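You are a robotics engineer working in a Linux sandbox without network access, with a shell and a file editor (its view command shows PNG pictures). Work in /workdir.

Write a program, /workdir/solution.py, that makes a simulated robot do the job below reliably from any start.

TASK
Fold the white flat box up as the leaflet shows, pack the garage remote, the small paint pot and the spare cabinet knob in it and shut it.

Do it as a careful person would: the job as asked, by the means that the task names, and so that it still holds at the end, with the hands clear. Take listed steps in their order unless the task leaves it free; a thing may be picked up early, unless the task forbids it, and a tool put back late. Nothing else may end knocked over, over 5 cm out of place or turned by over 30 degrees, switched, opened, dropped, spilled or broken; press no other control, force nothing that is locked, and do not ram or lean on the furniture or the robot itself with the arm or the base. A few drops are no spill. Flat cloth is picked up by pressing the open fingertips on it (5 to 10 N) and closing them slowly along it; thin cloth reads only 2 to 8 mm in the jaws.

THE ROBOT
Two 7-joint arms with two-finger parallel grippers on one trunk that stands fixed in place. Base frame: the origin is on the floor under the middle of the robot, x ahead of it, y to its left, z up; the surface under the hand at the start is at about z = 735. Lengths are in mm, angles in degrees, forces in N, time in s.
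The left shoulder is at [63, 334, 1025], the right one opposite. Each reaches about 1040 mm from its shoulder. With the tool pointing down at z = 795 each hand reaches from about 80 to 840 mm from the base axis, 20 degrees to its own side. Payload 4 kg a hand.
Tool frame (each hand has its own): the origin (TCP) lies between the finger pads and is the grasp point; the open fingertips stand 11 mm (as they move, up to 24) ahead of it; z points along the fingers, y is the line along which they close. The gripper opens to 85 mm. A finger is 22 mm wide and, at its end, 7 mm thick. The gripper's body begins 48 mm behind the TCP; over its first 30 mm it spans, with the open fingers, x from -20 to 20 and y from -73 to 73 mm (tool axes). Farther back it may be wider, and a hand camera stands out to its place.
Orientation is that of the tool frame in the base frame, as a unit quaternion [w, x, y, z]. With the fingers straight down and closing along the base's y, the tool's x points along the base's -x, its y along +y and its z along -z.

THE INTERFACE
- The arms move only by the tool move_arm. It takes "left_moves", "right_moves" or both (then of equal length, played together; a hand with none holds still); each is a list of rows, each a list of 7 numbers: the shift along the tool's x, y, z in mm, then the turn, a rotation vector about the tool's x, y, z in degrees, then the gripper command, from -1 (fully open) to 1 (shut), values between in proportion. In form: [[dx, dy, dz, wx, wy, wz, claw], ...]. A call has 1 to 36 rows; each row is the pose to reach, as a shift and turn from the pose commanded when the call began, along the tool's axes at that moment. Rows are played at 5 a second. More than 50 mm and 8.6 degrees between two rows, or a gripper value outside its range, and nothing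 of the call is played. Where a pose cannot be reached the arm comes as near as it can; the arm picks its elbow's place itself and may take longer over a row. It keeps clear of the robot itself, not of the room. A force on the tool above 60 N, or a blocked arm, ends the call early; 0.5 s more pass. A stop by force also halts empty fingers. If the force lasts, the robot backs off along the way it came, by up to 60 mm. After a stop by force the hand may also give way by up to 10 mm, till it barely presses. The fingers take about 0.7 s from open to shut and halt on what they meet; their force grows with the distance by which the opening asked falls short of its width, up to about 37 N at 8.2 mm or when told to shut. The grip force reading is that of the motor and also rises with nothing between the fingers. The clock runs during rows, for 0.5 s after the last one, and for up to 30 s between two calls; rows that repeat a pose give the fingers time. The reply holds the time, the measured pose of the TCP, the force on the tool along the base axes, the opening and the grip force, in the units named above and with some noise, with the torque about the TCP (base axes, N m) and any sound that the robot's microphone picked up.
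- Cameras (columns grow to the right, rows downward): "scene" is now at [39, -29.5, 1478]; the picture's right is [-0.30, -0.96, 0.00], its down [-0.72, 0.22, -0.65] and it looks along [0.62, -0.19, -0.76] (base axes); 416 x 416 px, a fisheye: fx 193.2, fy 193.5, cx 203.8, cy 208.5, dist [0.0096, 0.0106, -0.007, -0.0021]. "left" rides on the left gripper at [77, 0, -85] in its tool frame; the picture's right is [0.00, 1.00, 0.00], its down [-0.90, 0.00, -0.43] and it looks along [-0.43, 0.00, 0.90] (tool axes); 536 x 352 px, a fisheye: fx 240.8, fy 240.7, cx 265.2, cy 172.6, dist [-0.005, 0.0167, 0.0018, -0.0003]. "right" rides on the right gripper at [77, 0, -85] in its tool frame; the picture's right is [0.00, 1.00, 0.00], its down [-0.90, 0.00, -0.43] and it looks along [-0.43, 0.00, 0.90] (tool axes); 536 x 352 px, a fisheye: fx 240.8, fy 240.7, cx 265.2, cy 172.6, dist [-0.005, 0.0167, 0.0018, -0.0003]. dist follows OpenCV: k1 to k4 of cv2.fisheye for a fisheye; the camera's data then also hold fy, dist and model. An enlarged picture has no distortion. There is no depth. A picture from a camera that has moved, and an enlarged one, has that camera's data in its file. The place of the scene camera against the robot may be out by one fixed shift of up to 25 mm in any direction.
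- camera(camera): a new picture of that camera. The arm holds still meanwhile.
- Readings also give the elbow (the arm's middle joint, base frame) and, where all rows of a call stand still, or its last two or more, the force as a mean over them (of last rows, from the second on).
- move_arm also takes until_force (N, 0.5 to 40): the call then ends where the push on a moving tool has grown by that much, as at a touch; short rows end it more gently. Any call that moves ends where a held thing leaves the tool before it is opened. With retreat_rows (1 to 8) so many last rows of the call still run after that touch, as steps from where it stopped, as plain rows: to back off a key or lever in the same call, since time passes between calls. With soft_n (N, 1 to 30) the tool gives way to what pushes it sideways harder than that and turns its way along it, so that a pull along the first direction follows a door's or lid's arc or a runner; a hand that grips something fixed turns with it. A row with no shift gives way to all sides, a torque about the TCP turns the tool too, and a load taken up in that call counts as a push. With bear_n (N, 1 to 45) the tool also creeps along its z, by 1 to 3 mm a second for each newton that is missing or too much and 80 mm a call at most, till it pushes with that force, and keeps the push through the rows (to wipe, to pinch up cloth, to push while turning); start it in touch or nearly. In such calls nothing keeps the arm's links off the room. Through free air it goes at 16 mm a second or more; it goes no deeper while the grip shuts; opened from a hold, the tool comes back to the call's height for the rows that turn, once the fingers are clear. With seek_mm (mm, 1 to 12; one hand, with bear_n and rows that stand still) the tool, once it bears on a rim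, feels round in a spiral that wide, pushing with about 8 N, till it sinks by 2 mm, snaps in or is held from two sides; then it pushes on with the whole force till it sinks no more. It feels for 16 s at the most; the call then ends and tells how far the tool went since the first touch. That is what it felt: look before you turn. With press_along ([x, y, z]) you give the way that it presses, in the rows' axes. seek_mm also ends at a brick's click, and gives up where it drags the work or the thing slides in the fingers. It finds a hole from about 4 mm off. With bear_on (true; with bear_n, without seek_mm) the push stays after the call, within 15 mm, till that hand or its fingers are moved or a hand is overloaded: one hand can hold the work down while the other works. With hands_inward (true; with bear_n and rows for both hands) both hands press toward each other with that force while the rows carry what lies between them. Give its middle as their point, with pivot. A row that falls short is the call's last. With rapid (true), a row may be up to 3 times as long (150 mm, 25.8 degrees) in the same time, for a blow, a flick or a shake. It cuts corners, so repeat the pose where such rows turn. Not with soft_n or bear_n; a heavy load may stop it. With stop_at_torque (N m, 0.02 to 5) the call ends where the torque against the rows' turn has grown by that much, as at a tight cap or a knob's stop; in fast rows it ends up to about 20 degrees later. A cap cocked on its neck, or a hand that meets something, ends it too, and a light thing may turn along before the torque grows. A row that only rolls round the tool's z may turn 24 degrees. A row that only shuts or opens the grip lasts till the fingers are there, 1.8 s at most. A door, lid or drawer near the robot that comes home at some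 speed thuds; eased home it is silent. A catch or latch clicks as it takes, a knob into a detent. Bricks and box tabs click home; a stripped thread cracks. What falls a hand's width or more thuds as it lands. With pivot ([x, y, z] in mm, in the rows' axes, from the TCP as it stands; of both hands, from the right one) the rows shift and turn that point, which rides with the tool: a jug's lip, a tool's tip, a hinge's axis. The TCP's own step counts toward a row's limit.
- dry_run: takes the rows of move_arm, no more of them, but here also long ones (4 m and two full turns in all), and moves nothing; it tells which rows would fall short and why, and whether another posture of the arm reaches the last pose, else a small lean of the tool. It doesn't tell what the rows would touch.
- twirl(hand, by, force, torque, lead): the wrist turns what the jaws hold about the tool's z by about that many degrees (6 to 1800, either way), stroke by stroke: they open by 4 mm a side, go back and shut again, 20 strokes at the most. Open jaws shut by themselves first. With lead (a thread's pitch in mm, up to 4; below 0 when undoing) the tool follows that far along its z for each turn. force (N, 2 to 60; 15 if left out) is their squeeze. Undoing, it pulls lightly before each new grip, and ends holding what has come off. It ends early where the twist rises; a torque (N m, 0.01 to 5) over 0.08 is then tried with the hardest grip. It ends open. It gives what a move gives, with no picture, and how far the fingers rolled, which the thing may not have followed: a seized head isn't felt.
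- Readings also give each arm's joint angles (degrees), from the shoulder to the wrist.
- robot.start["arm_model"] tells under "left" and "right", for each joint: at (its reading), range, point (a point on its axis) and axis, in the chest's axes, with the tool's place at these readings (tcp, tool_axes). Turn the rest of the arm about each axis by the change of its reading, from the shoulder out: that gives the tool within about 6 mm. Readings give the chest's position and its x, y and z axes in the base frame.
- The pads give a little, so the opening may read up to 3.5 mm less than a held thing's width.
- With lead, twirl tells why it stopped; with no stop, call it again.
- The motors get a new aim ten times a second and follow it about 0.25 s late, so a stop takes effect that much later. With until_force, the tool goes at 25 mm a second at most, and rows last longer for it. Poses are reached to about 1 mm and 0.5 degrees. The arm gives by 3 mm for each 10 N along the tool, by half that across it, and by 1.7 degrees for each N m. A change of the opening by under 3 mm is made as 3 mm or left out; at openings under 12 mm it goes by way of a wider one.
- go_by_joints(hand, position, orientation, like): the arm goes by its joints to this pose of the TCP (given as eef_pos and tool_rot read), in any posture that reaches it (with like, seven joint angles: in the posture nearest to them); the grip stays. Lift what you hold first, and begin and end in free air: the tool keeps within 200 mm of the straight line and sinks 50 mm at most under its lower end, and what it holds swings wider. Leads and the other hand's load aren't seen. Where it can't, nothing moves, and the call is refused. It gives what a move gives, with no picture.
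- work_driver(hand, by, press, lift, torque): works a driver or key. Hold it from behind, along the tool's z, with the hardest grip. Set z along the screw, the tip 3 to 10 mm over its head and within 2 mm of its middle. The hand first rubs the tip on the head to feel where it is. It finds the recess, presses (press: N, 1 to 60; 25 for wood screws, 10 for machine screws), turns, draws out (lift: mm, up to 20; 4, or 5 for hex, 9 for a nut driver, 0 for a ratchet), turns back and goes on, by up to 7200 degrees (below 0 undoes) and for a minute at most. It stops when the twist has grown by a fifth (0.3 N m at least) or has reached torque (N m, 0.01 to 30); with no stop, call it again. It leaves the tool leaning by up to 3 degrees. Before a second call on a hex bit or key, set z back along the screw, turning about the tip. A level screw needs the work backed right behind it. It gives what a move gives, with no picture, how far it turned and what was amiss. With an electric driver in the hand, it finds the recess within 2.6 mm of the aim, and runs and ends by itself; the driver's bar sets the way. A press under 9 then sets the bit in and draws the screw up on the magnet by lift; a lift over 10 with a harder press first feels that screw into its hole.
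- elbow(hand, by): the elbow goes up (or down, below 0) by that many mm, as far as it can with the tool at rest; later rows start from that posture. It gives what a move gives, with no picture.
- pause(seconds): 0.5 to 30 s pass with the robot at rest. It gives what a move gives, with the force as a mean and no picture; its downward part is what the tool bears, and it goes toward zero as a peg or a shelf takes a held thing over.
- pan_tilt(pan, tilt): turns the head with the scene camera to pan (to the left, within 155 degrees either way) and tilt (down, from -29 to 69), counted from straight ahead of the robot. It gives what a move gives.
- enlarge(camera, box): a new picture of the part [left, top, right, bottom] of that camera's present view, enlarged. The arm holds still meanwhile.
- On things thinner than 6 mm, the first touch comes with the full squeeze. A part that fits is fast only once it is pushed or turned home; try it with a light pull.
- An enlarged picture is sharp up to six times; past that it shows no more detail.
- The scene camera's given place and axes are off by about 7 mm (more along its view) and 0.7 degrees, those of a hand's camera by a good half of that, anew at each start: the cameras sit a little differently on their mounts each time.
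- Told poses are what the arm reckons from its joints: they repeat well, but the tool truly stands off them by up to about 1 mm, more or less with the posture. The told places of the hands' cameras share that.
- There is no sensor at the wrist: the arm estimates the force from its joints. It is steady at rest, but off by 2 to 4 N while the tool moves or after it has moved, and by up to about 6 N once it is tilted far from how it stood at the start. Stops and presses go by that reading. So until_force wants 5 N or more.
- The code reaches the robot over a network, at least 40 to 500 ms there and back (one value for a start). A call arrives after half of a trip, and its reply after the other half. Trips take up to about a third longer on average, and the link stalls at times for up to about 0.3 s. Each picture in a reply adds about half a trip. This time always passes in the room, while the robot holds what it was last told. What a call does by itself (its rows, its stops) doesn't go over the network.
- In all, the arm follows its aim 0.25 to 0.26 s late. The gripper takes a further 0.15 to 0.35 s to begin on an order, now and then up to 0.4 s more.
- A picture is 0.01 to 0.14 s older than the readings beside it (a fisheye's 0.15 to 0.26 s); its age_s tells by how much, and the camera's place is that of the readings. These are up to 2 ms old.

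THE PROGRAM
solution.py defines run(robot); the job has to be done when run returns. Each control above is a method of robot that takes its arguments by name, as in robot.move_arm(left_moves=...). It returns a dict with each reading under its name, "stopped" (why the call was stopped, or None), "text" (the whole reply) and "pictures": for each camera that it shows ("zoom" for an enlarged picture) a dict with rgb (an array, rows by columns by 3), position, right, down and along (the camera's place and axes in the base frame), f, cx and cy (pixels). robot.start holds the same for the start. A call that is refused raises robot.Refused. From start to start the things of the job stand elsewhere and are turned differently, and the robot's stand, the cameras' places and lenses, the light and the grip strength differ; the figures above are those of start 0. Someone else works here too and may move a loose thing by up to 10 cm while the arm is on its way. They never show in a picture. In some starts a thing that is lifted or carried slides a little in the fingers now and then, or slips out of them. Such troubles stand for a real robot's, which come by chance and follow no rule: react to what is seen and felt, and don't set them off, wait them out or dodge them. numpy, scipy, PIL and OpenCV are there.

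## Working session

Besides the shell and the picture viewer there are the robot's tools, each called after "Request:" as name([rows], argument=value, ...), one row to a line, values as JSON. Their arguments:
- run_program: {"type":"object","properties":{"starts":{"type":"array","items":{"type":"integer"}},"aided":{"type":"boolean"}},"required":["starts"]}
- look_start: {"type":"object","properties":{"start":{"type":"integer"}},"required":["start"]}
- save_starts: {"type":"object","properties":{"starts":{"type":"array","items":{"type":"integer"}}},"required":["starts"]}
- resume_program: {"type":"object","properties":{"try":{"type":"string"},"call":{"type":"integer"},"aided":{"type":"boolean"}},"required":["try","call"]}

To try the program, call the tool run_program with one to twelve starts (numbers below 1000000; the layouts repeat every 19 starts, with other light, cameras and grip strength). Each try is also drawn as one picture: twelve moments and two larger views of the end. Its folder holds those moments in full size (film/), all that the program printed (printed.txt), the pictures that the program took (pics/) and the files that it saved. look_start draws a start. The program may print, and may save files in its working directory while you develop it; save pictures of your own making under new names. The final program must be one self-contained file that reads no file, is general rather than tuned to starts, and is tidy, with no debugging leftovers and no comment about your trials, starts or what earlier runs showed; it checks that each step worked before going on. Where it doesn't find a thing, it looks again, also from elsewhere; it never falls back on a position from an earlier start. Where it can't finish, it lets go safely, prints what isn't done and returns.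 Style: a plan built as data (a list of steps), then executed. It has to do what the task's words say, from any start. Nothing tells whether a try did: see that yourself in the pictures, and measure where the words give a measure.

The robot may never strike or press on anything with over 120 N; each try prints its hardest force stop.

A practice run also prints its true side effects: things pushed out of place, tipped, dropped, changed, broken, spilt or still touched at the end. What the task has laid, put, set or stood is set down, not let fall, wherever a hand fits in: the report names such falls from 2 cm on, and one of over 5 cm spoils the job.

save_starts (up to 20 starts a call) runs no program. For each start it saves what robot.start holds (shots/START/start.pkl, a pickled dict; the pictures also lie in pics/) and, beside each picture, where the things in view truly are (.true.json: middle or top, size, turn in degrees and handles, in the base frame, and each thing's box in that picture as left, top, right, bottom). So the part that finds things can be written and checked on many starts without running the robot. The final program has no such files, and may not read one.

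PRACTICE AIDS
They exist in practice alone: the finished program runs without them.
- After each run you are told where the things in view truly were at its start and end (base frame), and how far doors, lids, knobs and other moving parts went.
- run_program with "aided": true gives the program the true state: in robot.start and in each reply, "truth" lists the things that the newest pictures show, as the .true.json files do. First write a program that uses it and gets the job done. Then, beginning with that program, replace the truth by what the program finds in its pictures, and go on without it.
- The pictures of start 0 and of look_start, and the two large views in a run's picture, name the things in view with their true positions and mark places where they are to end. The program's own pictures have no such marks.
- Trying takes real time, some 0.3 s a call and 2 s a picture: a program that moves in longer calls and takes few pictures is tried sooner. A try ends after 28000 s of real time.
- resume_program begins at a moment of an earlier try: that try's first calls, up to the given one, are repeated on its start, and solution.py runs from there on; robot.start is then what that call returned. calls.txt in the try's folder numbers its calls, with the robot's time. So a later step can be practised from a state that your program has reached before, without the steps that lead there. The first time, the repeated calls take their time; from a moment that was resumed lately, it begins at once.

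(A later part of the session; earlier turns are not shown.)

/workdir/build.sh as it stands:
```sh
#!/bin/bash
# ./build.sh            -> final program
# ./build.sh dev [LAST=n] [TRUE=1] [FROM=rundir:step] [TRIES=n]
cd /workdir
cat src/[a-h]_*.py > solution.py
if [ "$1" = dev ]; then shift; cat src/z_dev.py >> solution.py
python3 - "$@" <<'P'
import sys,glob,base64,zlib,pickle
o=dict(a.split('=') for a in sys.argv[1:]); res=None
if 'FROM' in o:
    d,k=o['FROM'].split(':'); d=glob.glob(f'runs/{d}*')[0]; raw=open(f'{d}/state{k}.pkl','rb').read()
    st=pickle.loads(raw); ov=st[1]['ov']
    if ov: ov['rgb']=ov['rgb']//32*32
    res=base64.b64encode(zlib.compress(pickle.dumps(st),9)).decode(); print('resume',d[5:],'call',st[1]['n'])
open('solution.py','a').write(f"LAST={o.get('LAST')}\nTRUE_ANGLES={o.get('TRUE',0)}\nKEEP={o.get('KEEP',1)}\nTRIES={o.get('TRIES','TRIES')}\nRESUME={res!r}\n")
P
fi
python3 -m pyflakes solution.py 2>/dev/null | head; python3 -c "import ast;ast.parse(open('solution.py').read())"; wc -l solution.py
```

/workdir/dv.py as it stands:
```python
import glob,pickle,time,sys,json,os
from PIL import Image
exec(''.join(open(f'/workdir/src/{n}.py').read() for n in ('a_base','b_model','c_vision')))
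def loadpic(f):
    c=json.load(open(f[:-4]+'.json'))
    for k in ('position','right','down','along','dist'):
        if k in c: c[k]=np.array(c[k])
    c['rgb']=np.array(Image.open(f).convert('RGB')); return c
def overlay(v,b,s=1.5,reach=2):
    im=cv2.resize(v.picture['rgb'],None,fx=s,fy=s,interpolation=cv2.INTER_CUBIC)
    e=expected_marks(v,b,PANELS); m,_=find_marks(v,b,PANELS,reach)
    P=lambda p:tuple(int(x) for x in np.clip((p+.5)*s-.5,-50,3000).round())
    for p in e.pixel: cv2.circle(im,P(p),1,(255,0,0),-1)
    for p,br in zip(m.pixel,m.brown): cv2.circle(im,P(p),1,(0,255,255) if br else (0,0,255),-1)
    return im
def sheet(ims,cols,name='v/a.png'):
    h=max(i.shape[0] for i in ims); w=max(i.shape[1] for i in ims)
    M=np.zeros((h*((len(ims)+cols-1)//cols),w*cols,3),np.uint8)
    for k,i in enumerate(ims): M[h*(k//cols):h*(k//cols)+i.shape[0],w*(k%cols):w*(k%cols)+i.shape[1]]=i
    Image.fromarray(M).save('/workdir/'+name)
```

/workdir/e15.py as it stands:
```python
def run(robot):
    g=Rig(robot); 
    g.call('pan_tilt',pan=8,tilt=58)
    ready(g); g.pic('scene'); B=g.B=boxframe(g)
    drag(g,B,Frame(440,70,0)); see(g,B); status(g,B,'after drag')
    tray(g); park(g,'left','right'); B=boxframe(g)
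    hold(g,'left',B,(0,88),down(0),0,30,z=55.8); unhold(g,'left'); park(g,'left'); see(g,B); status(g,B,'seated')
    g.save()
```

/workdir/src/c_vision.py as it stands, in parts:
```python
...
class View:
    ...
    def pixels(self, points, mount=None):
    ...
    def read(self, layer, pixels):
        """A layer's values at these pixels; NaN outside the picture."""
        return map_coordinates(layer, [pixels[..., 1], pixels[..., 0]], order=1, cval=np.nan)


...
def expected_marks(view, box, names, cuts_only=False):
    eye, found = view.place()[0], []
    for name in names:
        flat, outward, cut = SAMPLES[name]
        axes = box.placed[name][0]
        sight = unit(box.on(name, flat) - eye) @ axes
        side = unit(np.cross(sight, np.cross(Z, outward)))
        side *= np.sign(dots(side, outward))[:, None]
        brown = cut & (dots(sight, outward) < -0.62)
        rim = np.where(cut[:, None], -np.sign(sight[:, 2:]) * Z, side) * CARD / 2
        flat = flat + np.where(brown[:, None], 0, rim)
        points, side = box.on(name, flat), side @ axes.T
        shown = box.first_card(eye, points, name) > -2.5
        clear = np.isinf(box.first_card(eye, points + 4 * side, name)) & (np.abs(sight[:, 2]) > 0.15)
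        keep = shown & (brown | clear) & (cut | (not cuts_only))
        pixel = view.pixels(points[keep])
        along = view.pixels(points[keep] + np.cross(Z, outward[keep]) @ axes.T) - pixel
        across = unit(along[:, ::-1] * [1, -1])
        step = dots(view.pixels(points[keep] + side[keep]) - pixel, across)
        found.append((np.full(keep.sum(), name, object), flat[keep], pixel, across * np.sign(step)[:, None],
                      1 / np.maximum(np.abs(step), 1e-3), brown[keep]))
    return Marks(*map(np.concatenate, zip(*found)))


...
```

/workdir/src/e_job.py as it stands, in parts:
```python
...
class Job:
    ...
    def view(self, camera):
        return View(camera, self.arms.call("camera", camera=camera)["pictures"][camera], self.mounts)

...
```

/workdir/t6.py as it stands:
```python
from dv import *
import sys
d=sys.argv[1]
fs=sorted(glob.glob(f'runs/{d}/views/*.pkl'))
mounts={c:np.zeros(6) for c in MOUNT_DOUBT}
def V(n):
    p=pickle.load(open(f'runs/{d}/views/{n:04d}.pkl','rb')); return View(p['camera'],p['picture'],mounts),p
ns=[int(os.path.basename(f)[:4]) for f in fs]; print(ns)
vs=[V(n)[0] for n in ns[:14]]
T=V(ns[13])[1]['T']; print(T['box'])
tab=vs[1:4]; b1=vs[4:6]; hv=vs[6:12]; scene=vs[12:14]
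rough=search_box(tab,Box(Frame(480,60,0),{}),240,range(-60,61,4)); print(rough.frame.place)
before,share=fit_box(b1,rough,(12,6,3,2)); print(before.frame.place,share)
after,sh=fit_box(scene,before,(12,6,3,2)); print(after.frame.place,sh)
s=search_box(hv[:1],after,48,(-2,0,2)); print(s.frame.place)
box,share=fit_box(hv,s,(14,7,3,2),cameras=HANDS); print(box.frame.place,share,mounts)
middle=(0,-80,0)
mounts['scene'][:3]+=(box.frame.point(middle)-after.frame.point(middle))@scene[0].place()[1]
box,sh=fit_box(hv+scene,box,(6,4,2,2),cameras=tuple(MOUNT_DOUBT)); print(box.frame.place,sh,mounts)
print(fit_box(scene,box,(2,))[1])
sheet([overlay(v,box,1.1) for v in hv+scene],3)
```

View /workdir/v/a.png

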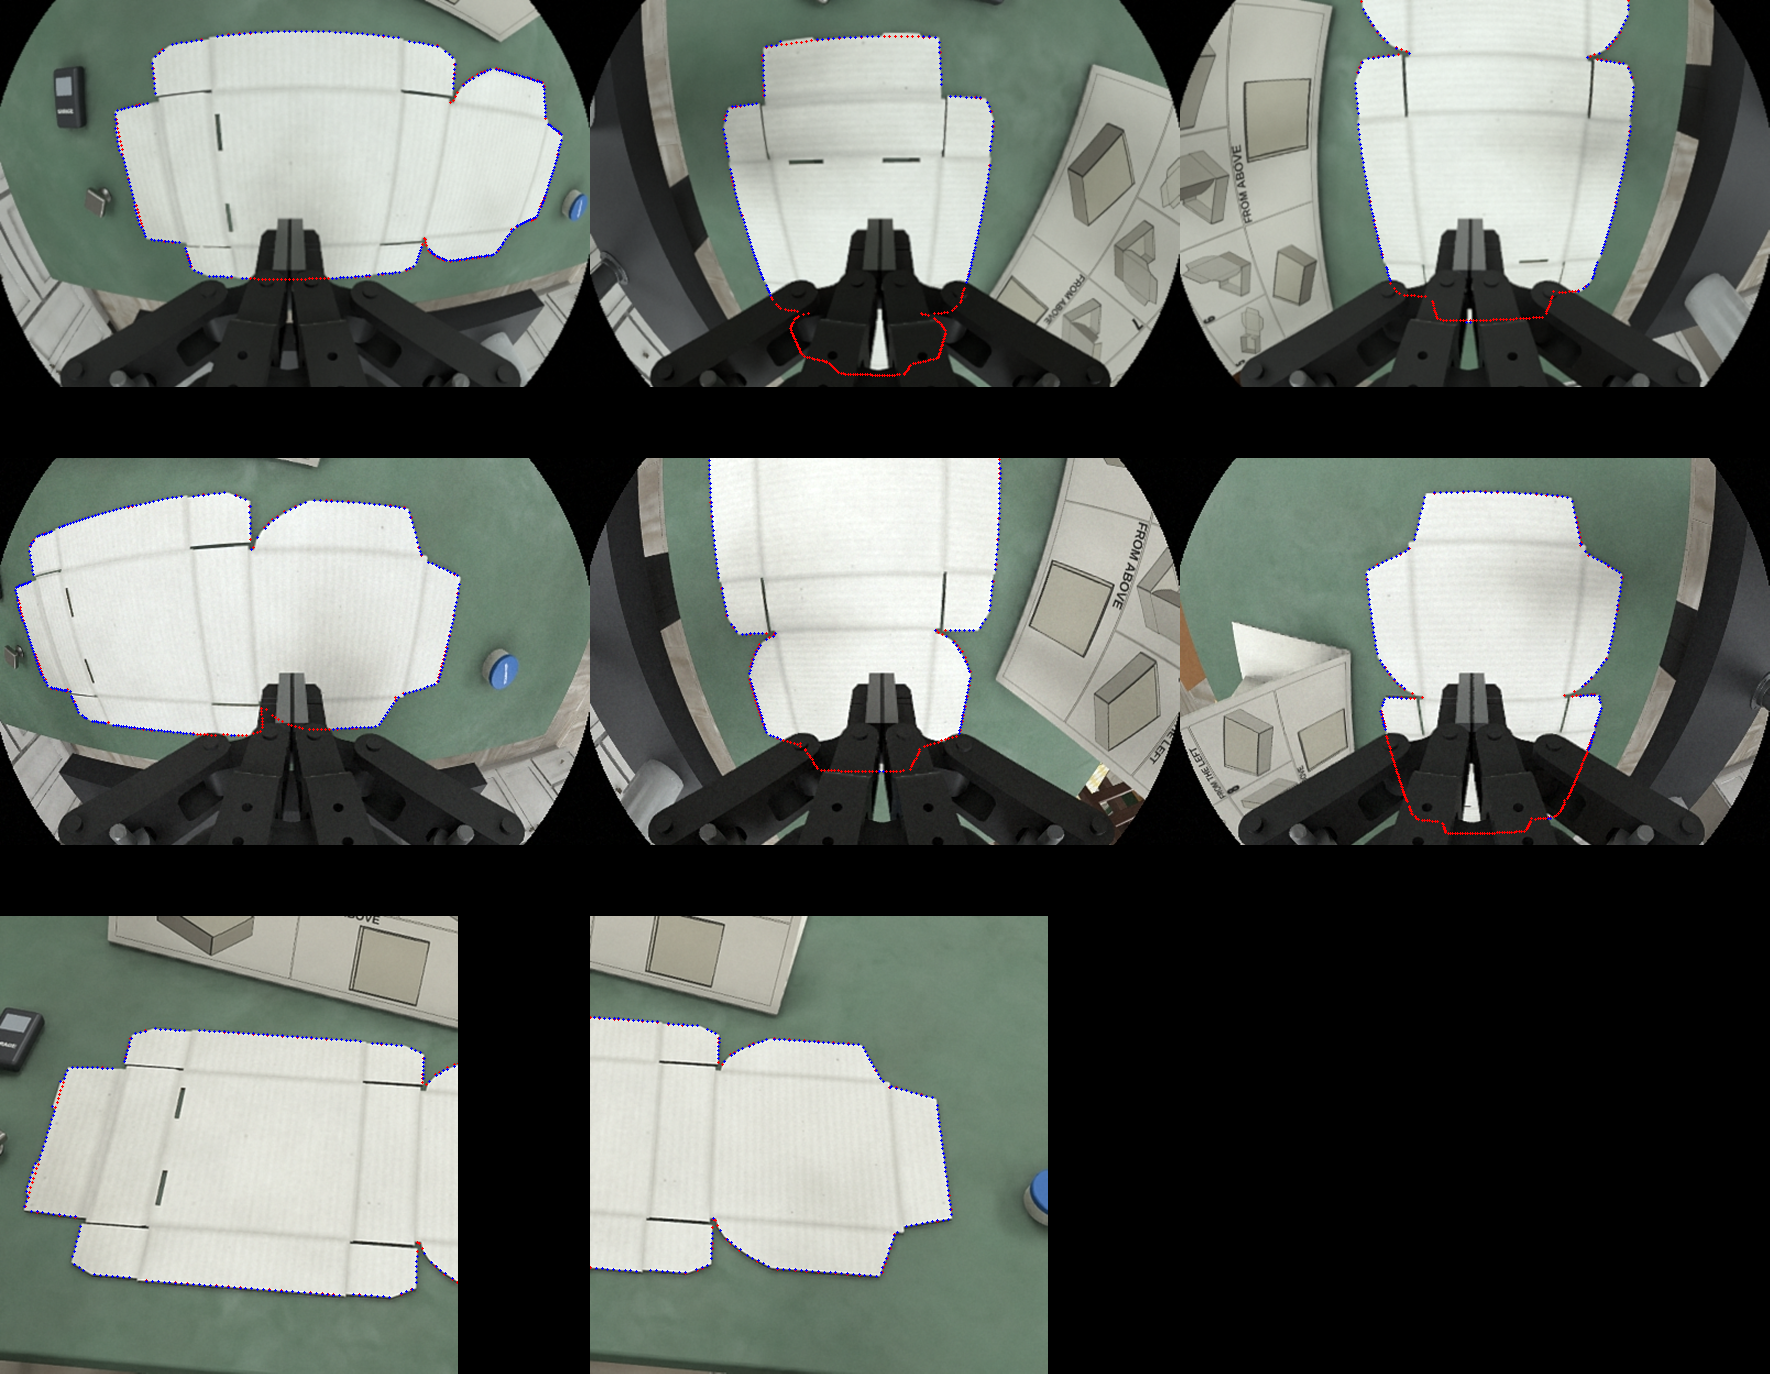

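```bash
cd /workdir; python3 - <<'E'
import re
s=open('src/c_vision.py').read()
s=s.replace("""        keep = shown & (brown | clear) & (cut | (not cuts_only))
        pixel = view.pixels(points[keep])
""","""        pixel = view.pixels(points)
        keep = shown & (brown | clear) & (cut | (not cuts_only)) & ~np.isnan(view.read(view.light, pixel))
        pixel = pixel[keep]
""")
open('src/c_vision.py','w').write(s)
E
python3 t6.py 034_start0 | tail -9;  python3 t6.py 034_start11 | tail -12; ./build.sh dev LAST=5 TRUE=1 TRIES=2
```

```text
[ 4.86252592e+02  1.24245146e+02 -1.01597534e-01]
[482.69436052 127.53331994   0.62174511] 0.6740563211503895 {'scene': array([0., 0., 0., 0., 0., 0.]), 'left': array([ 1.54615244,  2.33936133,  3.44923675,  0.05459669, -0.29819604,
        0.1632585 ]), 'right': array([-0.95904746,  4.0229922 ,  2.94341961,  0.31009741,  0.41457405,
       -0.33393911])}
[482.69209444 127.53179198   0.62342843] 0.7222222222222222 {'scene': array([-15.49034999,  13.96270244,  13.25182081,  -0.31543019,
         0.93790542,  -0.32977436]), 'left': array([ 1.54133218,  2.33927841,  3.44984739,  0.0542497 , -0.29734729,
        0.1620253 ]), 'right': array([-0.96333472,  4.02247009,  2.9423812 ,  0.31030107,  0.41537318,
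       -0.33514699])}
0.9345549738219895
[372.  68.   4.]
[373.1334679   67.22242696   5.61220625] 0.376
[373.09466653  67.21936322   5.57212126] 0.376
[365.09466653  87.21936322   7.57212126]
[381.73237273  68.419054     4.98875752] 0.6724550898203593 {'scene': array([0., 0., 0., 0., 0., 0.]), 'left': array([  2.55634447,  -2.57952183, -21.18934628,  -0.09221581,
        -0.37758641,  -0.55606076]), 'right': array([-2.55770455,  1.49724408,  4.47604664, -0.08159376,  0.42583393,
       -0.46614434])}
[381.7296274   68.41633933   4.99092747] 0.7199413489736071 {'scene': array([-8.27792269, -5.98200557, -9.84410422,  0.40153927,  0.44861456,
        0.42470736]), 'left': array([  2.54858843,  -2.5798872 , -21.18784437,  -0.09253875,
        -0.37625486,  -0.55742666]), 'right': array([-2.5655025 ,  1.49575881,  4.47404524, -0.08141797,  0.42728876,
       -0.46766685])}
0.9308510638297872
1584 solution.py
```

Request:
run_program(starts=[0,11,8,15], aided=true)

```text
start 0: the program ran to its end; ended at 309 s after 132 calls; force stops 0; side effects: none; picture: runs/035_start0/film.png
truly, at the start (base frame, mm): white flat box middle [483.0, 128.0, 736.0], turned -179.0 degrees; garage remote middle [586.0, 393.0, 743.0], turned -97.0 degrees; white flat box inside top [483.0, 126.0, 738.0], turned -179.0 degrees; small paint pot middle [445.0, -327.0, 748.0], turned 23.0 degrees; spare cabinet knob middle [460.0, 378.0, 747.0], turned -33.0 degrees; white flat box inner wall middle [480.0, 305.0, 736.0], turned to -0.0 degrees (shut 90.0, open 0.0); white flat box wall top middle [481.0, 276.0, 736.0], turned to -0.0 degrees (shut 90.0, open 0.0); white flat box front wall middle [481.0, 246.0, 736.0], turned to -0.0 degrees (shut 90.0, open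 0.0); white flat box left front ear middle [594.0, 247.0, 736.0], turned to -0.0 degrees (shut 90.0, open 0.0); white flat box right front ear middle [368.0, 244.0, 736.0], turned to -0.0 degrees (shut 90.0, open 0.0); white flat box right back ear middle [371.0, 9.0, 736.0], turned to 0.0 degrees (shut 90.0, open 0.0); white flat box right lid wing middle [383.0, -108.0, 736.0], turned to 0.0 degrees (shut 90.0, open 0.0); white flat box back wall middle [484.0, 9.0, 736.0], turned to -0.0 degrees (shut 90.0, open 0.0); white flat box lid middle [485.0, -104.0, 736.0], turned to 0.0 degrees (shut 90.0, open 0.0); white flat box right side middle [369.0, 126.0, 736.0], turned to 0.0 degrees (shut 90.0, open 0.0); white flat box lid flap middle [487.0, -212.0, 736.0], turned to 0.0 degrees (shut 90.0, open 0.0)
truly, at the end (base frame, mm): white flat box middle [444.0, 72.0, 737.0], turned -180.0 degrees; garage remote middle [586.0, 393.0, 743.0], turned -97.0 degrees; white flat box inside top [444.0, 70.0, 738.0], turned -180.0 degrees; small paint pot middle [445.0, -426.0, 748.0], turned 24.0 degrees; spare cabinet knob middle [460.0, 378.0, 747.0], turned -33.0 degrees; white flat box lid flap middle [445.0, -268.0, 736.0], turned to 0.0 degrees (shut 90.0, open 0.0); white flat box inner wall middle [443.0, 249.0, 736.0], turned to 0.0 degrees (shut 90.0, open 0.0); white flat box right front ear middle [353.0, 189.0, 763.0], turned to -1.1 degrees (shut 90.0, open 0.0); white flat box wall top middle [443.0, 220.0, 737.0], turned to -0.0 degrees (shut 90.0, open 0.0); white flat box front wall middle [443.0, 190.0, 737.0], turned to 0.0 degrees (shut 90.0, open 0.0); white flat box right lid wing middle [342.0, -163.0, 737.0], turned to 0.0 degrees (shut 90.0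, open 0.0); white flat box lid middle [444.0, -159.0, 737.0], turned to -0.0 degrees (shut 90.0, open 0.0)
truly, parts that move: white flat box inner wall turns from 90 (shut) to 0 (open) degrees: -0 at the start, -0 to -0 on the way, 0 at the end; white flat box wall top turns from 90 (shut) to 0 (open) degrees: -0 at the start, -0 to -0 on the way, -0 at the end; white flat box front wall turns from 90 (shut) to 0 (open) degrees: -0 at the start, -0 to -0 on the way, 0 at the end; white flat box left front ear turns from 90 (shut) to 0 (open) degrees: -0 at the start, -0 to -0 on the way, 0 at the end; white flat box right front ear turns from 90 (shut) to 0 (open) degrees: -0 at the start, -9 to -0 on the way, -1.1 at the end; white flat box right back ear turns from 90 (shut) to 0 (open) degrees: 0 at the start, -9 to 0 on the way, -1.1 at the end; white flat box right lid wing turns from 90 (shut) to 0 (open) degrees: 0 at the start, 0 to 0 on the way, 0 at the end; white flat box back wall turns from 90 (shut) to 0 (open) degrees: -0 at the start, -0 to -0 on the way, 0 at the end
Not done: raise the near side

start 11: the program ran to its end; ended at 290 s after 117 calls; force stops 0; side effects: none; picture: runs/035_start11/film.png
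truly, at the start (base frame, mm): white flat box middle [382.0, 68.0, 736.0], turned -175.0 degrees; garage remote middle [650.0, 413.0, 743.0], turned -136.0 degrees; white flat box inside top [382.0, 67.0, 738.0], turned -175.0 degrees; small paint pot middle [493.0, -424.0, 748.0], turned -170.0 degrees; spare cabinet knob middle [532.0, 368.0, 747.0], turned -172.0 degrees; white flat box left lid wing middle [505.0, -156.0, 736.0], turned to 0.0 degrees (shut 90.0, open 0.0); white flat box left back ear middle [505.0, -38.0, 736.0], turned to 0.0 degrees (shut 90.0, open 0.0); white flat box lid middle [403.0, -162.0, 736.0], turned to 0.0 degrees (shut 90.0, open 0.0); white flat box back wall middle [392.0, -49.0, 736.0], turned to -0.0 degrees (shut 90.0, open 0.0); white flat box left front ear middle [483.0, 196.0, 736.0], turned to -0.0 degrees (shut 90.0, open 0.0); white flat box inner wall middle [366.0, 245.0, 736.0], turned to -0.0 degrees (shut 90.0, open 0.0); white flat box lid flap middle [412.0, -270.0, 736.0], turned to 0.0 degrees (shut 90.0, open 0.0); white flat box wall top middle [368.0, 216.0, 736.0], turned to -0.0 degrees (shut 90.0, open 0.0); white flat box front wall middle [371.0, 186.0, 736.0], turned to -0.0 degrees (shut 90.0, open 0.0); white flat box left side middle [494.0, 79.0, 736.0], turned to 0.0 degrees (shut 90.0, open 0.0); white flat box right lid wing middle [300.0, -175.0, 736.0], turned to 0.0 degrees (shut 90.0, open 0.0)
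truly, at the end (base frame, mm): white flat box middle [443.0, 70.0, 737.0], turned -180.0 degrees; garage remote middle [650.0, 413.0, 743.0], turned -136.0 degrees; white flat box inside top [443.0, 69.0, 738.0], turned -180.0 degrees; small paint pot middle [493.0, -424.0, 748.0], turned -170.0 degrees; spare cabinet knob middle [532.0, 368.0, 747.0], turned -172.0 degrees; white flat box lid flap middle [444.0, -269.0, 736.0], turned to 0.0 degrees (shut 90.0, open 0.0); white flat box inner wall middle [443.0, 248.0, 737.0], turned to 0.0 degrees (shut 90.0, open 0.0); white flat box right front ear middle [353.0, 188.0, 763.0], turned to -1.0 degrees (shut 90.0, open 0.0); white flat box wall top middle [443.0, 218.0, 737.0], turned to -0.0 degrees (shut 90.0, open 0.0); white flat box front wall middle [443.0, 189.0, 737.0], turned to 0.0 degrees (shut 90.0, open 0.0); white flat box right lid wing middle [341.0, -165.0, 737.0], turned to 0.0 degrees (shut 90.0, open 0.0); white flat box lid middle [444.0, -161.0, 737.0], turned to -0.0 degrees (shut 90.0, open 0.0)
truly, parts that move: white flat box left lid wing turns from 90 (shut) to 0 (open) degrees: 0 at the start, 0 to 0 on the way, 0 at the end; white flat box left back ear turns from 90 (shut) to 0 (open) degrees: 0 at the start, 0 to 0 on the way, 0 at the end; white flat box lid turns from 90 (shut) to 0 (open) degrees: 0 at the start, -0.1 to 0 on the way, -0 at the end; white flat box back wall turns from 90 (shut) to 0 (open) degrees: -0 at the start, -0 to -0 on the way, 0 at the end; white flat box left front ear turns from 90 (shut) to 0 (open) degrees: -0 at the start, -0 to -0 on the way, 0 at the end; white flat box inner wall turns from 90 (shut) to 0 (open) degrees: -0 at the start, -0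 to -0 on the way, 0 at the end; white flat box lid flap turns from 90 (shut) to 0 (open) degrees: 0 at the start, 0 to 0 on the way, 0 at the end; white flat box wall top turns from 90 (shut) to 0 (open) degrees: -0 at the start, -0 to -0 on the way, -0 at the end
Not done: raise the near side

start 8: the program ran to its end; ended at 274 s after 115 calls; force stops 0; side effects: none; picture: runs/035_start8/film.png
truly, at the start (base frame, mm): white flat box middle [453.0, 175.0, 736.0], turned -178.0 degrees; garage remote middle [496.0, 519.0, 743.0], turned -176.0 degrees; white flat box inside top [453.0, 173.0, 738.0], turned -178.0 degrees; small paint pot middle [572.0, -372.0, 748.0], turned 128.0 degrees; spare cabinet knob middle [592.0, 506.0, 747.0], turned -6.0 degrees; white flat box inner wall middle [447.0, 353.0, 736.0], turned to -0.0 degrees (shut 90.0, open 0.0); white flat box wall top middle [448.0, 323.0, 736.0], turned to -0.0 degrees (shut 90.0, open 0.0); white flat box right back ear middle [344.0, 54.0, 736.0], turned to 0.0 degrees (shut 90.0, open 0.0); white flat box front wall middle [449.0, 293.0, 736.0], turned to -0.0 degrees (shut 90.0, open 0.0); white flat box right lid wing middle [358.0, -63.0, 736.0], turned to 0.0 degrees (shut 90.0, open 0.0); white flat box back wall middle [457.0, 57.0, 736.0], turned to -0.0 degrees (shut 90.0, open 0.0); white flat box left front ear middle [562.0, 296.0, 736.0], turned to -0.0 degrees (shut 90.0, open 0.0); white flat box lid middle [461.0, -56.0, 736.0], turned to 0.0 degrees (shut 90.0, open 0.0); white flat box right side middle [340.0, 171.0, 736.0], turned to 0.0 degrees (shut 90.0, open 0.0); white flat box right front ear middle [336.0, 289.0, 736.0], turned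 to -0.0 degrees (shut 90.0, open 0.0); white flat box left back ear middle [570.0, 61.0, 736.0], turned to 0.0 degrees (shut 90.0, open 0.0)
truly, at the end (base frame, mm): white flat box middle [450.0, 70.0, 737.0], turned 179.0 degrees; garage remote middle [496.0, 519.0, 743.0], turned -176.0 degrees; white flat box inside top [450.0, 69.0, 738.0], turned 179.0 degrees; small paint pot middle [572.0, -372.0, 748.0], turned 128.0 degrees; spare cabinet knob middle [592.0, 506.0, 747.0], turned -6.0 degrees; white flat box lid flap middle [444.0, -269.0, 736.0], turned to 0.0 degrees (shut 90.0, open 0.0); white flat box inner wall middle [453.0, 248.0, 737.0], turned to 0.0 degrees (shut 90.0, open 0.0); white flat box right front ear middle [361.0, 189.0, 763.0], turned to -1.3 degrees (shut 90.0, open 0.0); white flat box wall top middle [453.0, 218.0, 737.0], turned to -0.0 degrees (shut 90.0, open 0.0); white flat box front wall middle [452.0, 189.0, 737.0], turned to 0.0 degrees (shut 90.0, open 0.0); white flat box right lid wing middle [343.0, -163.0, 737.0], turned to 0.0 degrees (shut 90.0, open 0.0); white flat box lid middle [446.0, -161.0, 736.0], turned to 0.0 degrees (shut 90.0, open 0.0)
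truly, parts that move: white flat box inner wall turns from 90 (shut) to 0 (open) degrees: -0 at the start, -0 to -0 on the way, 0 at the end; white flat box wall top turns from 90 (shut) to 0 (open) degrees: -0 at the start, -0 to -0 on the way, -0 at the end; white flat box right back ear turns from 90 (shut) to 0 (open) degrees: 0 at the start, -7.8 to 0.2 on the way, -1.3 at the end; white flat box front wall turns from 90 (shut) to 0 (open) degrees: -0 at the start, -0 to 0.1 on the way, 0 at the end; white flat box right lid wing turns from 90 (shut) to 0 (open) degrees: 0 at the start, 0 to 0 on the way, 0 at the end; white flat box back wall turns from 90 (shut) to 0 (open) degrees: -0 at the start, -0 to -0 on the way, -0 at the end; white flat box left front ear turns from 90 (shut) to 0 (open) degrees: -0 at the start, -0 to -0 on the way, 0 at the end; white flat box lid turns from 90 (shut) to 0 (open) degrees: 0 at the start, 0 to 0 on the way, 0 at the end
Not done: raise the near side

start 15: the program ran to its end; ended at 349 s after 149 calls; force stops 0; side effects: none; picture: runs/035_start15/film.png
truly, at the start (base frame, mm): white flat box middle [585.0, 58.0, 736.0], turned 164.0 degrees; garage remote middle [617.0, 343.0, 743.0], turned -84.0 degrees; white flat box inside top [585.0, 57.0, 738.0], turned 164.0 degrees; small paint pot middle [762.0, -371.0, 748.0], turned -43.0 degrees; spare cabinet knob middle [479.0, 293.0, 747.0], turned -118.0 degrees; white flat box lid middle [522.0, -164.0, 736.0], turned to 0.0 degrees (shut 90.0, open 0.0); white flat box lid flap middle [492.0, -268.0, 736.0], turned to 0.0 degrees (shut 90.0, open 0.0); white flat box right lid wing middle [422.0, -139.0, 736.0], turned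 to 0.0 degrees (shut 90.0, open 0.0); white flat box left lid wing middle [619.0, -196.0, 736.0], turned to 0.0 degrees (shut 90.0, open 0.0); white flat box back wall middle [553.0, -55.0, 736.0], turned to -0.0 degrees (shut 90.0, open 0.0); white flat box right back ear middle [444.0, -23.0, 736.0], turned to 0.0 degrees (shut 90.0, open 0.0); white flat box left back ear middle [662.0, -86.0, 736.0], turned to 0.0 degrees (shut 90.0, open 0.0); white flat box right front ear middle [509.0, 203.0, 736.0], turned to -0.0 degrees (shut 90.0, open 0.0); white flat box inner wall middle [634.0, 229.0, 736.0], turned to -0.0 degrees (shut 90.0, open 0.0); white flat box wall top middle [626.0, 201.0, 736.0], turned to -0.0 degrees (shut 90.0, open 0.0); white flat box front wall middle [618.0, 172.0, 736.0], turned to -0.0 degrees (shut 90.0, open 0.0)
truly, at the end (base frame, mm): white flat box middle [478.0, 70.0, 737.0], turned -180.0 degrees; garage remote middle [617.0, 343.0, 743.0], turned -84.0 degrees; white flat box inside top [478.0, 68.0, 738.0], turned -180.0 degrees; small paint pot middle [762.0, -371.0, 748.0], turned -43.0 degrees; spare cabinet knob middle [480.0, 366.0, 748.0], turned -116.0 degrees; white flat box lid flap middle [478.0, -270.0, 736.0], turned to 0.0 degrees (shut 90.0, open 0.0); white flat box inner wall middle [477.0, 247.0, 737.0], turned to 0.0 degrees (shut 90.0, open 0.0); white flat box right front ear middle [387.0, 187.0, 763.0], turned to -1.1 degrees (shut 90.0, open 0.0); white flat box wall top middle [478.0, 218.0, 737.0], turned to -0.0 degrees (shut 90.0, open 0.0); white flat box front wall middle [478.0, 188.0, 737.0], turned to 0.0 degrees (shut 90.0, open 0.0); white flat box right lid wing middle [375.0, -165.0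, 737.0], turned to 0.0 degrees (shut 90.0, open 0.0)
truly, parts that move: white flat box lid turns from 90 (shut) to 0 (open) degrees: 0 at the start, 0 to 0 on the way, -0 at the end; white flat box lid flap turns from 90 (shut) to 0 (open) degrees: 0 at the start, 0 to 0 on the way, 0 at the end; white flat box right lid wing turns from 90 (shut) to 0 (open) degrees: 0 at the start, 0 to 0 on the way, 0 at the end; white flat box left lid wing turns from 90 (shut) to 0 (open) degrees: 0 at the start, 0 to 0 on the way, 0 at the end; white flat box back wall turns from 90 (shut) to 0 (open) degrees: -0 at the start, -0 to -0 on the way, -0 at the end; white flat box right back ear turns from 90 (shut) to 0 (open) degrees: 0 at the start, -9.1 to 0.1 on the way, -1.1 at the end; white flat box left back ear turns from 90 (shut) to 0 (open) degrees: 0 at the start, 0 to 0 on the way, 0 at the end; white flat box right front ear turns from 90 (shut) to 0 (open) degrees: -0 at the start, -9.2 to -0 on the way, -1.1 at the end
Not done: raise the near side
```

```bash
cd /workdir; grep -v "park.travel$\|find_blank" runs/035_start0/log.txt | cut -c1-200; for s in 11 8 15; do echo == $s; grep "LOOK\|PRINT\|SURVEY\|STEP\|##" runs/035_start$s/log.txt | cut -c1-200; done
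```

```text
STEP 0 clear the view @0 t=0
  [1] _run_code.clear_view box(483,128,736 y-179 t0) remote(586,393,743 y-97 t0) pot(445,-327,748 y23 t0) knob(460,378,747 y-33 t0)
  [4] clear_view.settle_posture
  [5] clear_view.settle_posture
STEP 1 find the blank @6 t=13.6
SURVEY [38] remote(590,394) pot(443,-327) knob(459,375) stations [440, 426]
STEP 2 make room round the blank @38 t=61.2
SURVEY [41] remote(591,394) pot(443,-327) knob(459,374) stations [440, 426]
  [42] see_thing.travel R(-79.2,-454.4,119.7) g85 F(0,-1,1)
  [43] see_thing.hand_view
  [45] travel.travel R(-41.7,-454.1,59.7) g74 F(-0,2,1)
  [46] make_room.pick_up R(-42.3,-454.6,14.2) g74 F(-0,2,0)
  [47] make_room.pick_up R(-42.2,-454.7,8.1) g48 F(-0,2,1)
  [48] pick_up.rise R(-42.5,-454.0,20.0) g48 F(-1,1,-0) pot(446,-327,760 y23 t0)
  [49] make_room.carry R(-44.9,-549.7,41.6) g48 F(-2,2,1) pot(444,-423,781 y23 t0)
  [50] make_room.carry R(-44.3,-553.6,41.6) g48 F(-2,2,0) pot(445,-427,781 y23 t0)
  [51] make_room.set_down R(-43.7,-553.6,22.1) g48 F(-2,1,-1) pot(445,-427,762 y23 t0)
  [52] make_room.set_down R(-43.5,-553.4,8.3) g48 F(1,0,-1) pot(445,-426,748 y23 t0) ## stopped in row 13 (right hand): the force on the tool changed by as much as was asked; the commanded pose now li
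  [53] make_room.set_down R(-44.1,-553.5,31.2) g60 F(0,0,1)
  [54] set_down.rise R(-44.2,-553.9,101.1) g60 F(-1,-0,1)
  [55] park.travel R(-110.6,-586.9,303.2) g46 F(-0,2,-1)
LOOK [57] at(483.0,127.7,0.6) err(0.0,-0.3,-0.4)
SURVEY [60] remote(589,395) pot(444,-427) knob(459,375) stations [440, 426]
STEP 3 raise the near side @60 t=99.4
  [61] travel.travel L(1.2,176.7,28.9) g0 F(-1,1,-1) R(0.2,-339.8,29.1) g0 F(1,1,1)
  [62] take_station.slide L(0.2,176.9,8.1) g0 F(-0,0,0) R(-0.2,-340.2,8.5) g0 F(-1,1,1)
  [63] take_station.slide L(1.5,176.7,2.6) g0 F(0,1,7) R(0.2,-340.3,2.6) g0 F(-2,1,7)
  [64] take_station.slide L(-39.3,121.0,2.7) g0 F(2,3,7) R(-44.9,-395.9,2.8) g0 F(2,3,7) box(446,76,736 y-180 t0)
  [65] take_station.slide L(-39.1,120.6,33.0) g0 F(1,0,-2) R(-44.7,-396.5,33.4) g0 F(-0,1,-1)
  [66] park.travel L(-99.3,333.2,303.9) g46 F(0,-1,-1) R(-110.8,-586.9,303.2) g46 F(-1,0,1)
LOOK [73] at(445.7,75.3,0.2) err(-0.3,-0.7,0.2)
  [74] travel.travel R(0.2,-49.8,33.9) g40 F(1,-0,1)
  [75] hold.press R(0.2,-50.0,13.4) g40 F(1,-1,1)
  [76] hold.press R(1.2,-50.0,8.1) g40 F(1,0,3)
  [77] hold.press R(2.0,-49.7,7.5) g42 F(-4,-5,30)
  [78] hold.press R(1.8,-49.7,7.5) g42 F(-3,-2,33)
  [79] travel.travel L(-160.4,-21.7,25.2) g46 F(1,1,0)
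  [80] overfold.lift_edge L(-160.7,-21.4,2.3) g46 F(0,1,1)
  [81] overfold.lift_edge L(-152.1,-22.4,1.8) g46 F(-4,0,1)
  [82] overfold.lift_edge L(-151.8,-21.4,-0.1) g46 F(-10,-1,6)
  [83] overfold.lift_edge L(-151.5,-21.5,-0.2) g46 F(-12,-0,7)
  [84] overfold.lift_edge L(-148.6,-18.9,5.7) g46 F(-5,-1,-4) Ns=9
  [85] overfold.lift_edge L(-134.6,-21.3,22.4) g46 F(-10,2,-1) Ns=36 box(450,76,736 y180 t0)
  [86] raise_side.overfold L(-44.9,39.5,40.1) g46 F(-2,-1,3) Ns=134
  [87] raise_side.overfold L(-44.0,39.5,39.2) g46 F(-1,-0,6)
  [88] overfold.wait L(-43.7,39.5,38.9) g46 F(-0,-0,5) R(4.6,-49.1,7.4) g42 F(-0,-0,32) Ns=136 Nf=-3 Nb=-3
  [89] raise_side.overfold L(-43.4,39.3,38.7) g46 F(-0,0,6)
  [90] overfold.wait L(-43.1,39.2,38.3) g46 F(0,0,6) R(4.5,-49.1,7.4) g42 F(-0,-0,32) Nf=-5 Nb=-5
  [91] raise_side.overfold L(-93.4,39.6,55.6) g46 F(1,0,-2) Ns=82 Nf=-1 Nb=-1
  [92] overfold.rise L(-93.9,40.3,95.3) g46 F(-0,1,-1)
  [93] unhold.ease_off R(5.0,-49.6,10.0) g40 F(0,-0,0) ## stopped in row 5 (right hand): the held thing left the tool; the commanded pose is now the measured one
  [94] unhold.ease_off L(-94.5,40.0,95.1) g46 F(0,0,-1) R(3.8,-49.6,9.3) g40 F(1,-0,-0)
  [95] unhold.rise R(3.8,-49.3,39.5) g40 F(2,-1,0)
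  [96] park.travel L(-64.6,385.1,303.1) g46 F(0,-0,-1) R(-67.7,-534.9,303.9) g46 F(-1,2,-1)
LOOK [98] at(450.4,75.8,-0.3) err(0.4,-0.2,-0.3) Ns=80.3/81
LOOK [100] at(450.2,75.7,-0.2) err(0.2,-0.3,-0.2) Nf=-1.1/-1 Nb=-1.5/-1
  [101] travel.travel L(0.2,177.2,29.3) g0 F(-0,1,-0) R(-0.1,-339.8,29.2) g0 F(-1,2,1)
  [102] take_station.slide L(-0.5,176.9,8.7) g0 F(0,0,0) R(0.1,-340.0,7.9) g0 F(-1,1,0)
  [103] take_station.slide L(-0.2,176.8,2.5) g0 F(-2,0,6) R(0.5,-340.2,2.3) g0 F(-2,2,7)
  [104] take_station.slide L(-8.6,172.1,2.7) g0 F(2,3,6) R(-5.9,-345.1,2.6) g0 F(2,1,6) box(443,72,737 y180 t0)
  [105] take_station.slide L(-9.0,172.3,33.5) g0 F(0,1,-2) R(-6.2,-345.0,32.7) g0 F(0,1,1)
  [106] park.travel L(-72.1,384.2,303.9) g46 F(0,0,-1) R(-67.9,-535.6,303.8) g46 F(1,2,-0)
LOOK [108] at(442.5,71.2,-0.1) err(-0.5,-0.8,-0.1)
  [109] travel.travel R(0.6,-49.4,33.7) g40 F(2,-2,0)
  [110] hold.press R(-0.1,-50.0,13.1) g40 F(-0,-0,1)
  [111] hold.press R(0.1,-49.9,7.8) g40 F(-1,-1,8)
  [112] hold.press R(0.8,-49.8,7.4) g42 F(-5,-5,28)
  [113] hold.press R(0.7,-49.8,7.4) g42 F(-4,-0,31)
  [114] travel.travel L(-162.3,-21.8,25.9) g46 F(-0,-0,-0)
  [115] overfold.lift_edge L(-162.3,-21.6,3.5) g46 F(-0,0,-0)
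  [116] overfold.lift_edge L(-161.8,-20.4,6.5) g46 F(-0,-0,-1)
  [117] overfold.lift_edge L(-133.4,-21.0,21.4) g46 F(-1,0,-0)
  [118] raise_side.overfold L(-47.0,40.0,39.0) g46 F(-1,1,5) Ns=136
  [119] raise_side.overfold L(-45.4,39.9,37.7) g46 F(-1,1,7) Ns=138 Nf=-5 Nb=-5
  [120] overfold.wait L(-44.9,39.8,37.4) g46 F(-0,1,7) R(1.2,-49.7,7.4) g42 F(-3,0,31) Nf=-7 Nb=-7
  [121] raise_side.overfold L(-44.6,40.0,36.9) g47 F(0,2,8)
  [122] overfold.wait L(-44.4,39.9,36.7) g46 F(1,2,8) R(1.2,-49.8,7.4) g42 F(-3,0,31) Nf=-9 Nb=-9
  [123] raise_side.overfold L(-95.4,40.2,56.4) g46 F(1,1,-2) Ns=83 Nf=-1 Nb=-1
  [124] overfold.rise L(-94.4,40.3,95.7) g46 F(0,1,-2)
  [125] unhold.ease_off R(1.2,-49.6,9.1) g40 F(-1,0,2) ## stopped in row 4 (right hand): the held thing left the tool; the commanded pose is now the measured one
  [126] unhold.ease_off L(-94.2,40.3,95.6) g46 F(0,1,-2) R(1.3,-49.6,9.2) g40 F(-1,0,2)
  [127] unhold.rise R(0.6,-50.2,39.0) g40 F(-1,-2,1)
  [128] park.travel L(-63.4,389.2,303.4) g46 F(-1,-1,-2) R(-61.1,-531.3,303.8) g46 F(0,1,-0)
LOOK [130] at(443.8,71.7,0.1) err(-0.2,-0.3,0.1) Ns=81.8/83
LOOK [132] at(443.7,71.7,0.1) err(-0.3,-0.3,0.1) Nf=-1.0/-1 Nb=-1.4/-1
PRINT Not done: raise the near side
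== 11
STEP 0 clear the view @0 t=0
STEP 1 find the blank @6 t=12.3
SURVEY [38] remote(655,414) pot(489,-425) knob(530,366) stations [440, 366]
STEP 2 make room round the blank @38 t=60.2
STEP 3 raise the near side @38 t=60.2
LOOK [51] at(431.3,69.9,1.1) err(0.3,-0.1,0.1)
LOOK [59] at(436.9,70.1,0.3) err(0.9,-0.9,-0.7)
  [78] unhold.ease_off R(10.2,-54.6,8.2) g49 F(0,0,1) Ns=82 Nf=-1 Nb=-1 ## stopped in row 4 (right hand): the held thing left the tool; the commanded pose is now the measured one
LOOK [83] at(448.8,69.7,-0.4) err(-0.2,-0.3,-0.4) Ns=81.0/82
LOOK [85] at(448.8,69.5,-0.4) err(-0.2,-0.5,-0.4) Nf=-1.2/-1 Nb=-1.5/-1
LOOK [93] at(442.8,69.4,-0.2) err(-0.2,-0.6,-0.2)
  [110] unhold.ease_off R(1.4,-49.8,8.9) g40 F(-0,1,-2) ## stopped in row 4 (right hand): the held thing left the tool; the commanded pose is now the measured one
LOOK [115] at(443.4,69.8,0.0) err(0.4,-0.2,0.0) Ns=81.8/83
LOOK [117] at(443.4,69.8,0.0) err(0.4,-0.2,0.0) Nf=-1.1/-1 Nb=-1.4/-1
PRINT Not done: raise the near side
== 8
STEP 0 clear the view @0 t=0
STEP 1 find the blank @6 t=13.1
SURVEY [38] remote(497,522) pot(572,-371) knob(587,504) stations [440, 440]
STEP 2 make room round the blank @38 t=57.6
STEP 3 raise the near side @38 t=57.6
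LOOK [51] at(444.0,79.4,0.3) err(0.0,0.4,0.3)
  [63] overfold.lift_edge L(-142.8,-22.1,5.9) g46 F(0,-0,-0) box(450,79,736 y179 t0) ## stopped in row 6 (left hand): the held thing left the tool; the commanded pose is now the measured one
  [73] unhold.ease_off R(4.0,-49.5,8.6) g49 F(-0,-0,1) ## stopped in row 4 (right hand): the held thing left the tool; the commanded pose is now the measured one
LOOK [78] at(450.2,79.8,-1.3) err(0.2,0.8,-0.3) Ns=-43.2/0!
LOOK [80] at(450.2,79.9,-1.3) err(0.2,0.9,-0.3) Nf=0.3/0 Nb=0.1/0
LOOK [88] at(442.8,71.8,-0.3) err(-0.2,0.8,-0.3)
  [108] unhold.ease_off R(5.5,-50.2,10.7) g48 F(-1,-2,-1) Ns=82 Nf=-1 Nb=-1 ## stopped in row 4 (right hand): the held thing left the tool; the commanded pose is now the measured one
LOOK [113] at(449.7,70.9,-0.8) err(-0.3,0.9,0.2) Ns=81.0/82
LOOK [115] at(449.5,70.9,-0.7) err(-0.5,0.9,0.3) Nf=-1.0/-1 Nb=-1.8/-1
PRINT Not done: raise the near side
== 15
STEP 0 clear the view @0 t=0
STEP 1 find the blank @6 t=10.7
SURVEY [38] remote(621,345) pot(759,-374) knob(479,294) stations [472, 472]
STEP 2 make room round the blank @38 t=60.4
SURVEY [41] remote(620,345) pot(760,-373) knob(480,294) stations [472, 472]
  [52] make_room.set_down L(-189.0,266.3,9.5) g30 F(1,0,0) knob(480,366,748 y-116 t0) ## stopped in row 13 (left hand): the force on the tool changed by as much as was asked; the commanded pose now li
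LOOK [57] at(585.7,58.8,-16.1) err(0.7,0.8,-0.1)
SURVEY [60] remote(621,345) pot(759,-374) knob(479,363) stations [472, 472]
STEP 3 raise the near side @60 t=99.7
LOOK [73] at(497.6,69.8,-3.9) err(-0.4,0.8,0.1)
LOOK [81] at(479.4,69.7,-1.1) err(0.4,0.7,-0.1)
LOOK [89] at(475.5,69.7,-0.5) err(-0.5,0.7,-0.5)
  [102] raise_side.overfold L(-42.3,38.7,41.5) g46 F(1,1,3) Ns=132 ## stopped in row 30 (right hand): the held thing left the tool; the commanded pose is now the measured one
  [110] unhold.ease_off R(2.4,-49.4,8.3) g39 F(1,-0,-1) Ns=81 ## stopped in row 4 (right hand): the held thing left the tool; the commanded pose is now the measured one
LOOK [115] at(481.8,70.0,-1.1) err(-0.2,1.0,-0.1) Ns=79.8/81
LOOK [117] at(481.9,69.9,-1.1) err(-0.1,0.9,-0.1) Nf=-1.4/-1 Nb=-1.5/-1
LOOK [125] at(475.7,70.1,-0.3) err(-0.3,1.1,-0.3)
  [142] unhold.ease_off R(0.7,-50.8,10.5) g50 F(1,0,-3) ## stopped in row 4 (right hand): the held thing left the tool; the commanded pose is now the measured one
LOOK [147] at(477.6,70.5,0.0) err(-0.4,0.5,0.0) Ns=81.9/83
LOOK [149] at(477.5,70.4,-0.0) err(-0.5,0.4,-0.0) Nf=-1.2/-1 Nb=-1.3/-1
PRINT Not done: raise the near side
```

```bash
cd /workdir; sed -n '/^STEP 3/,$p' runs/035_start8/log.txt | sed -n '9,28p' | cut -c1-170; grep -n "def side\|def hold\|def catch\|def arc\|def overfold\|def raise" -A26 e15.py | head -150
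```

```text
  [52] travel.travel R(1.9,-49.1,34.0) g40 F(-0,-1,0)
  [53] hold.press R(1.3,-49.4,13.2) g40 F(1,1,0)
  [54] hold.press R(2.0,-49.2,8.2) g40 F(0,1,4)
  [55] hold.press R(3.1,-49.2,7.7) g42 F(-4,-3,29)
  [56] hold.press R(3.1,-49.3,7.8) g42 F(-4,1,32)
  [57] travel.travel L(-158.9,-22.7,25.4) g46 F(0,-0,-0)
  [58] overfold.lift_edge L(-159.1,-23.2,2.9) g46 F(-2,-1,0)
  [59] overfold.lift_edge L(-149.6,-23.8,3.0) g46 F(-1,-0,3)
  [60] overfold.lift_edge L(-147.9,-25.2,1.9) g47 F(-5,-3,9)
  [61] overfold.lift_edge L(-147.1,-26.2,1.3) g49 F(-12,-5,16)
  [62] overfold.lift_edge L(-146.6,-26.6,1.1) g49 F(-14,-4,19)
  [63] overfold.lift_edge L(-142.8,-22.1,5.9) g46 F(0,-0,-0) box(450,79,736 y179 t0) ## stopped in row 6 (left hand): the held thing left the tool; the commanded pose is 
  [64] overfold.lift_edge L(-145.0,-20.7,6.3) g45 F(-8,-2,1) R(5.2,-49.5,7.4) g43 F(-1,-0,33)
  [65] overfold.lift_edge L(-126.8,-21.7,21.2) g46 F(-1,-2,0)
  [66] raise_side.overfold L(-47.1,39.6,37.6) g46 F(-1,-1,0)
  [67] raise_side.overfold L(-47.3,39.7,37.6) g46 F(-1,-1,0)
  [68] overfold.wait R(5.5,-49.4,7.4) g43 F(-0,-0,34)
  [69] raise_side.overfold L(-47.3,39.7,37.6) g46 F(-1,-1,0)
  [70] overfold.wait R(5.5,-49.4,7.4) g43 F(-1,-0,34)
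  [71] raise_side.overfold L(-94.5,39.8,55.3) g46 F(-0,-1,0)
```

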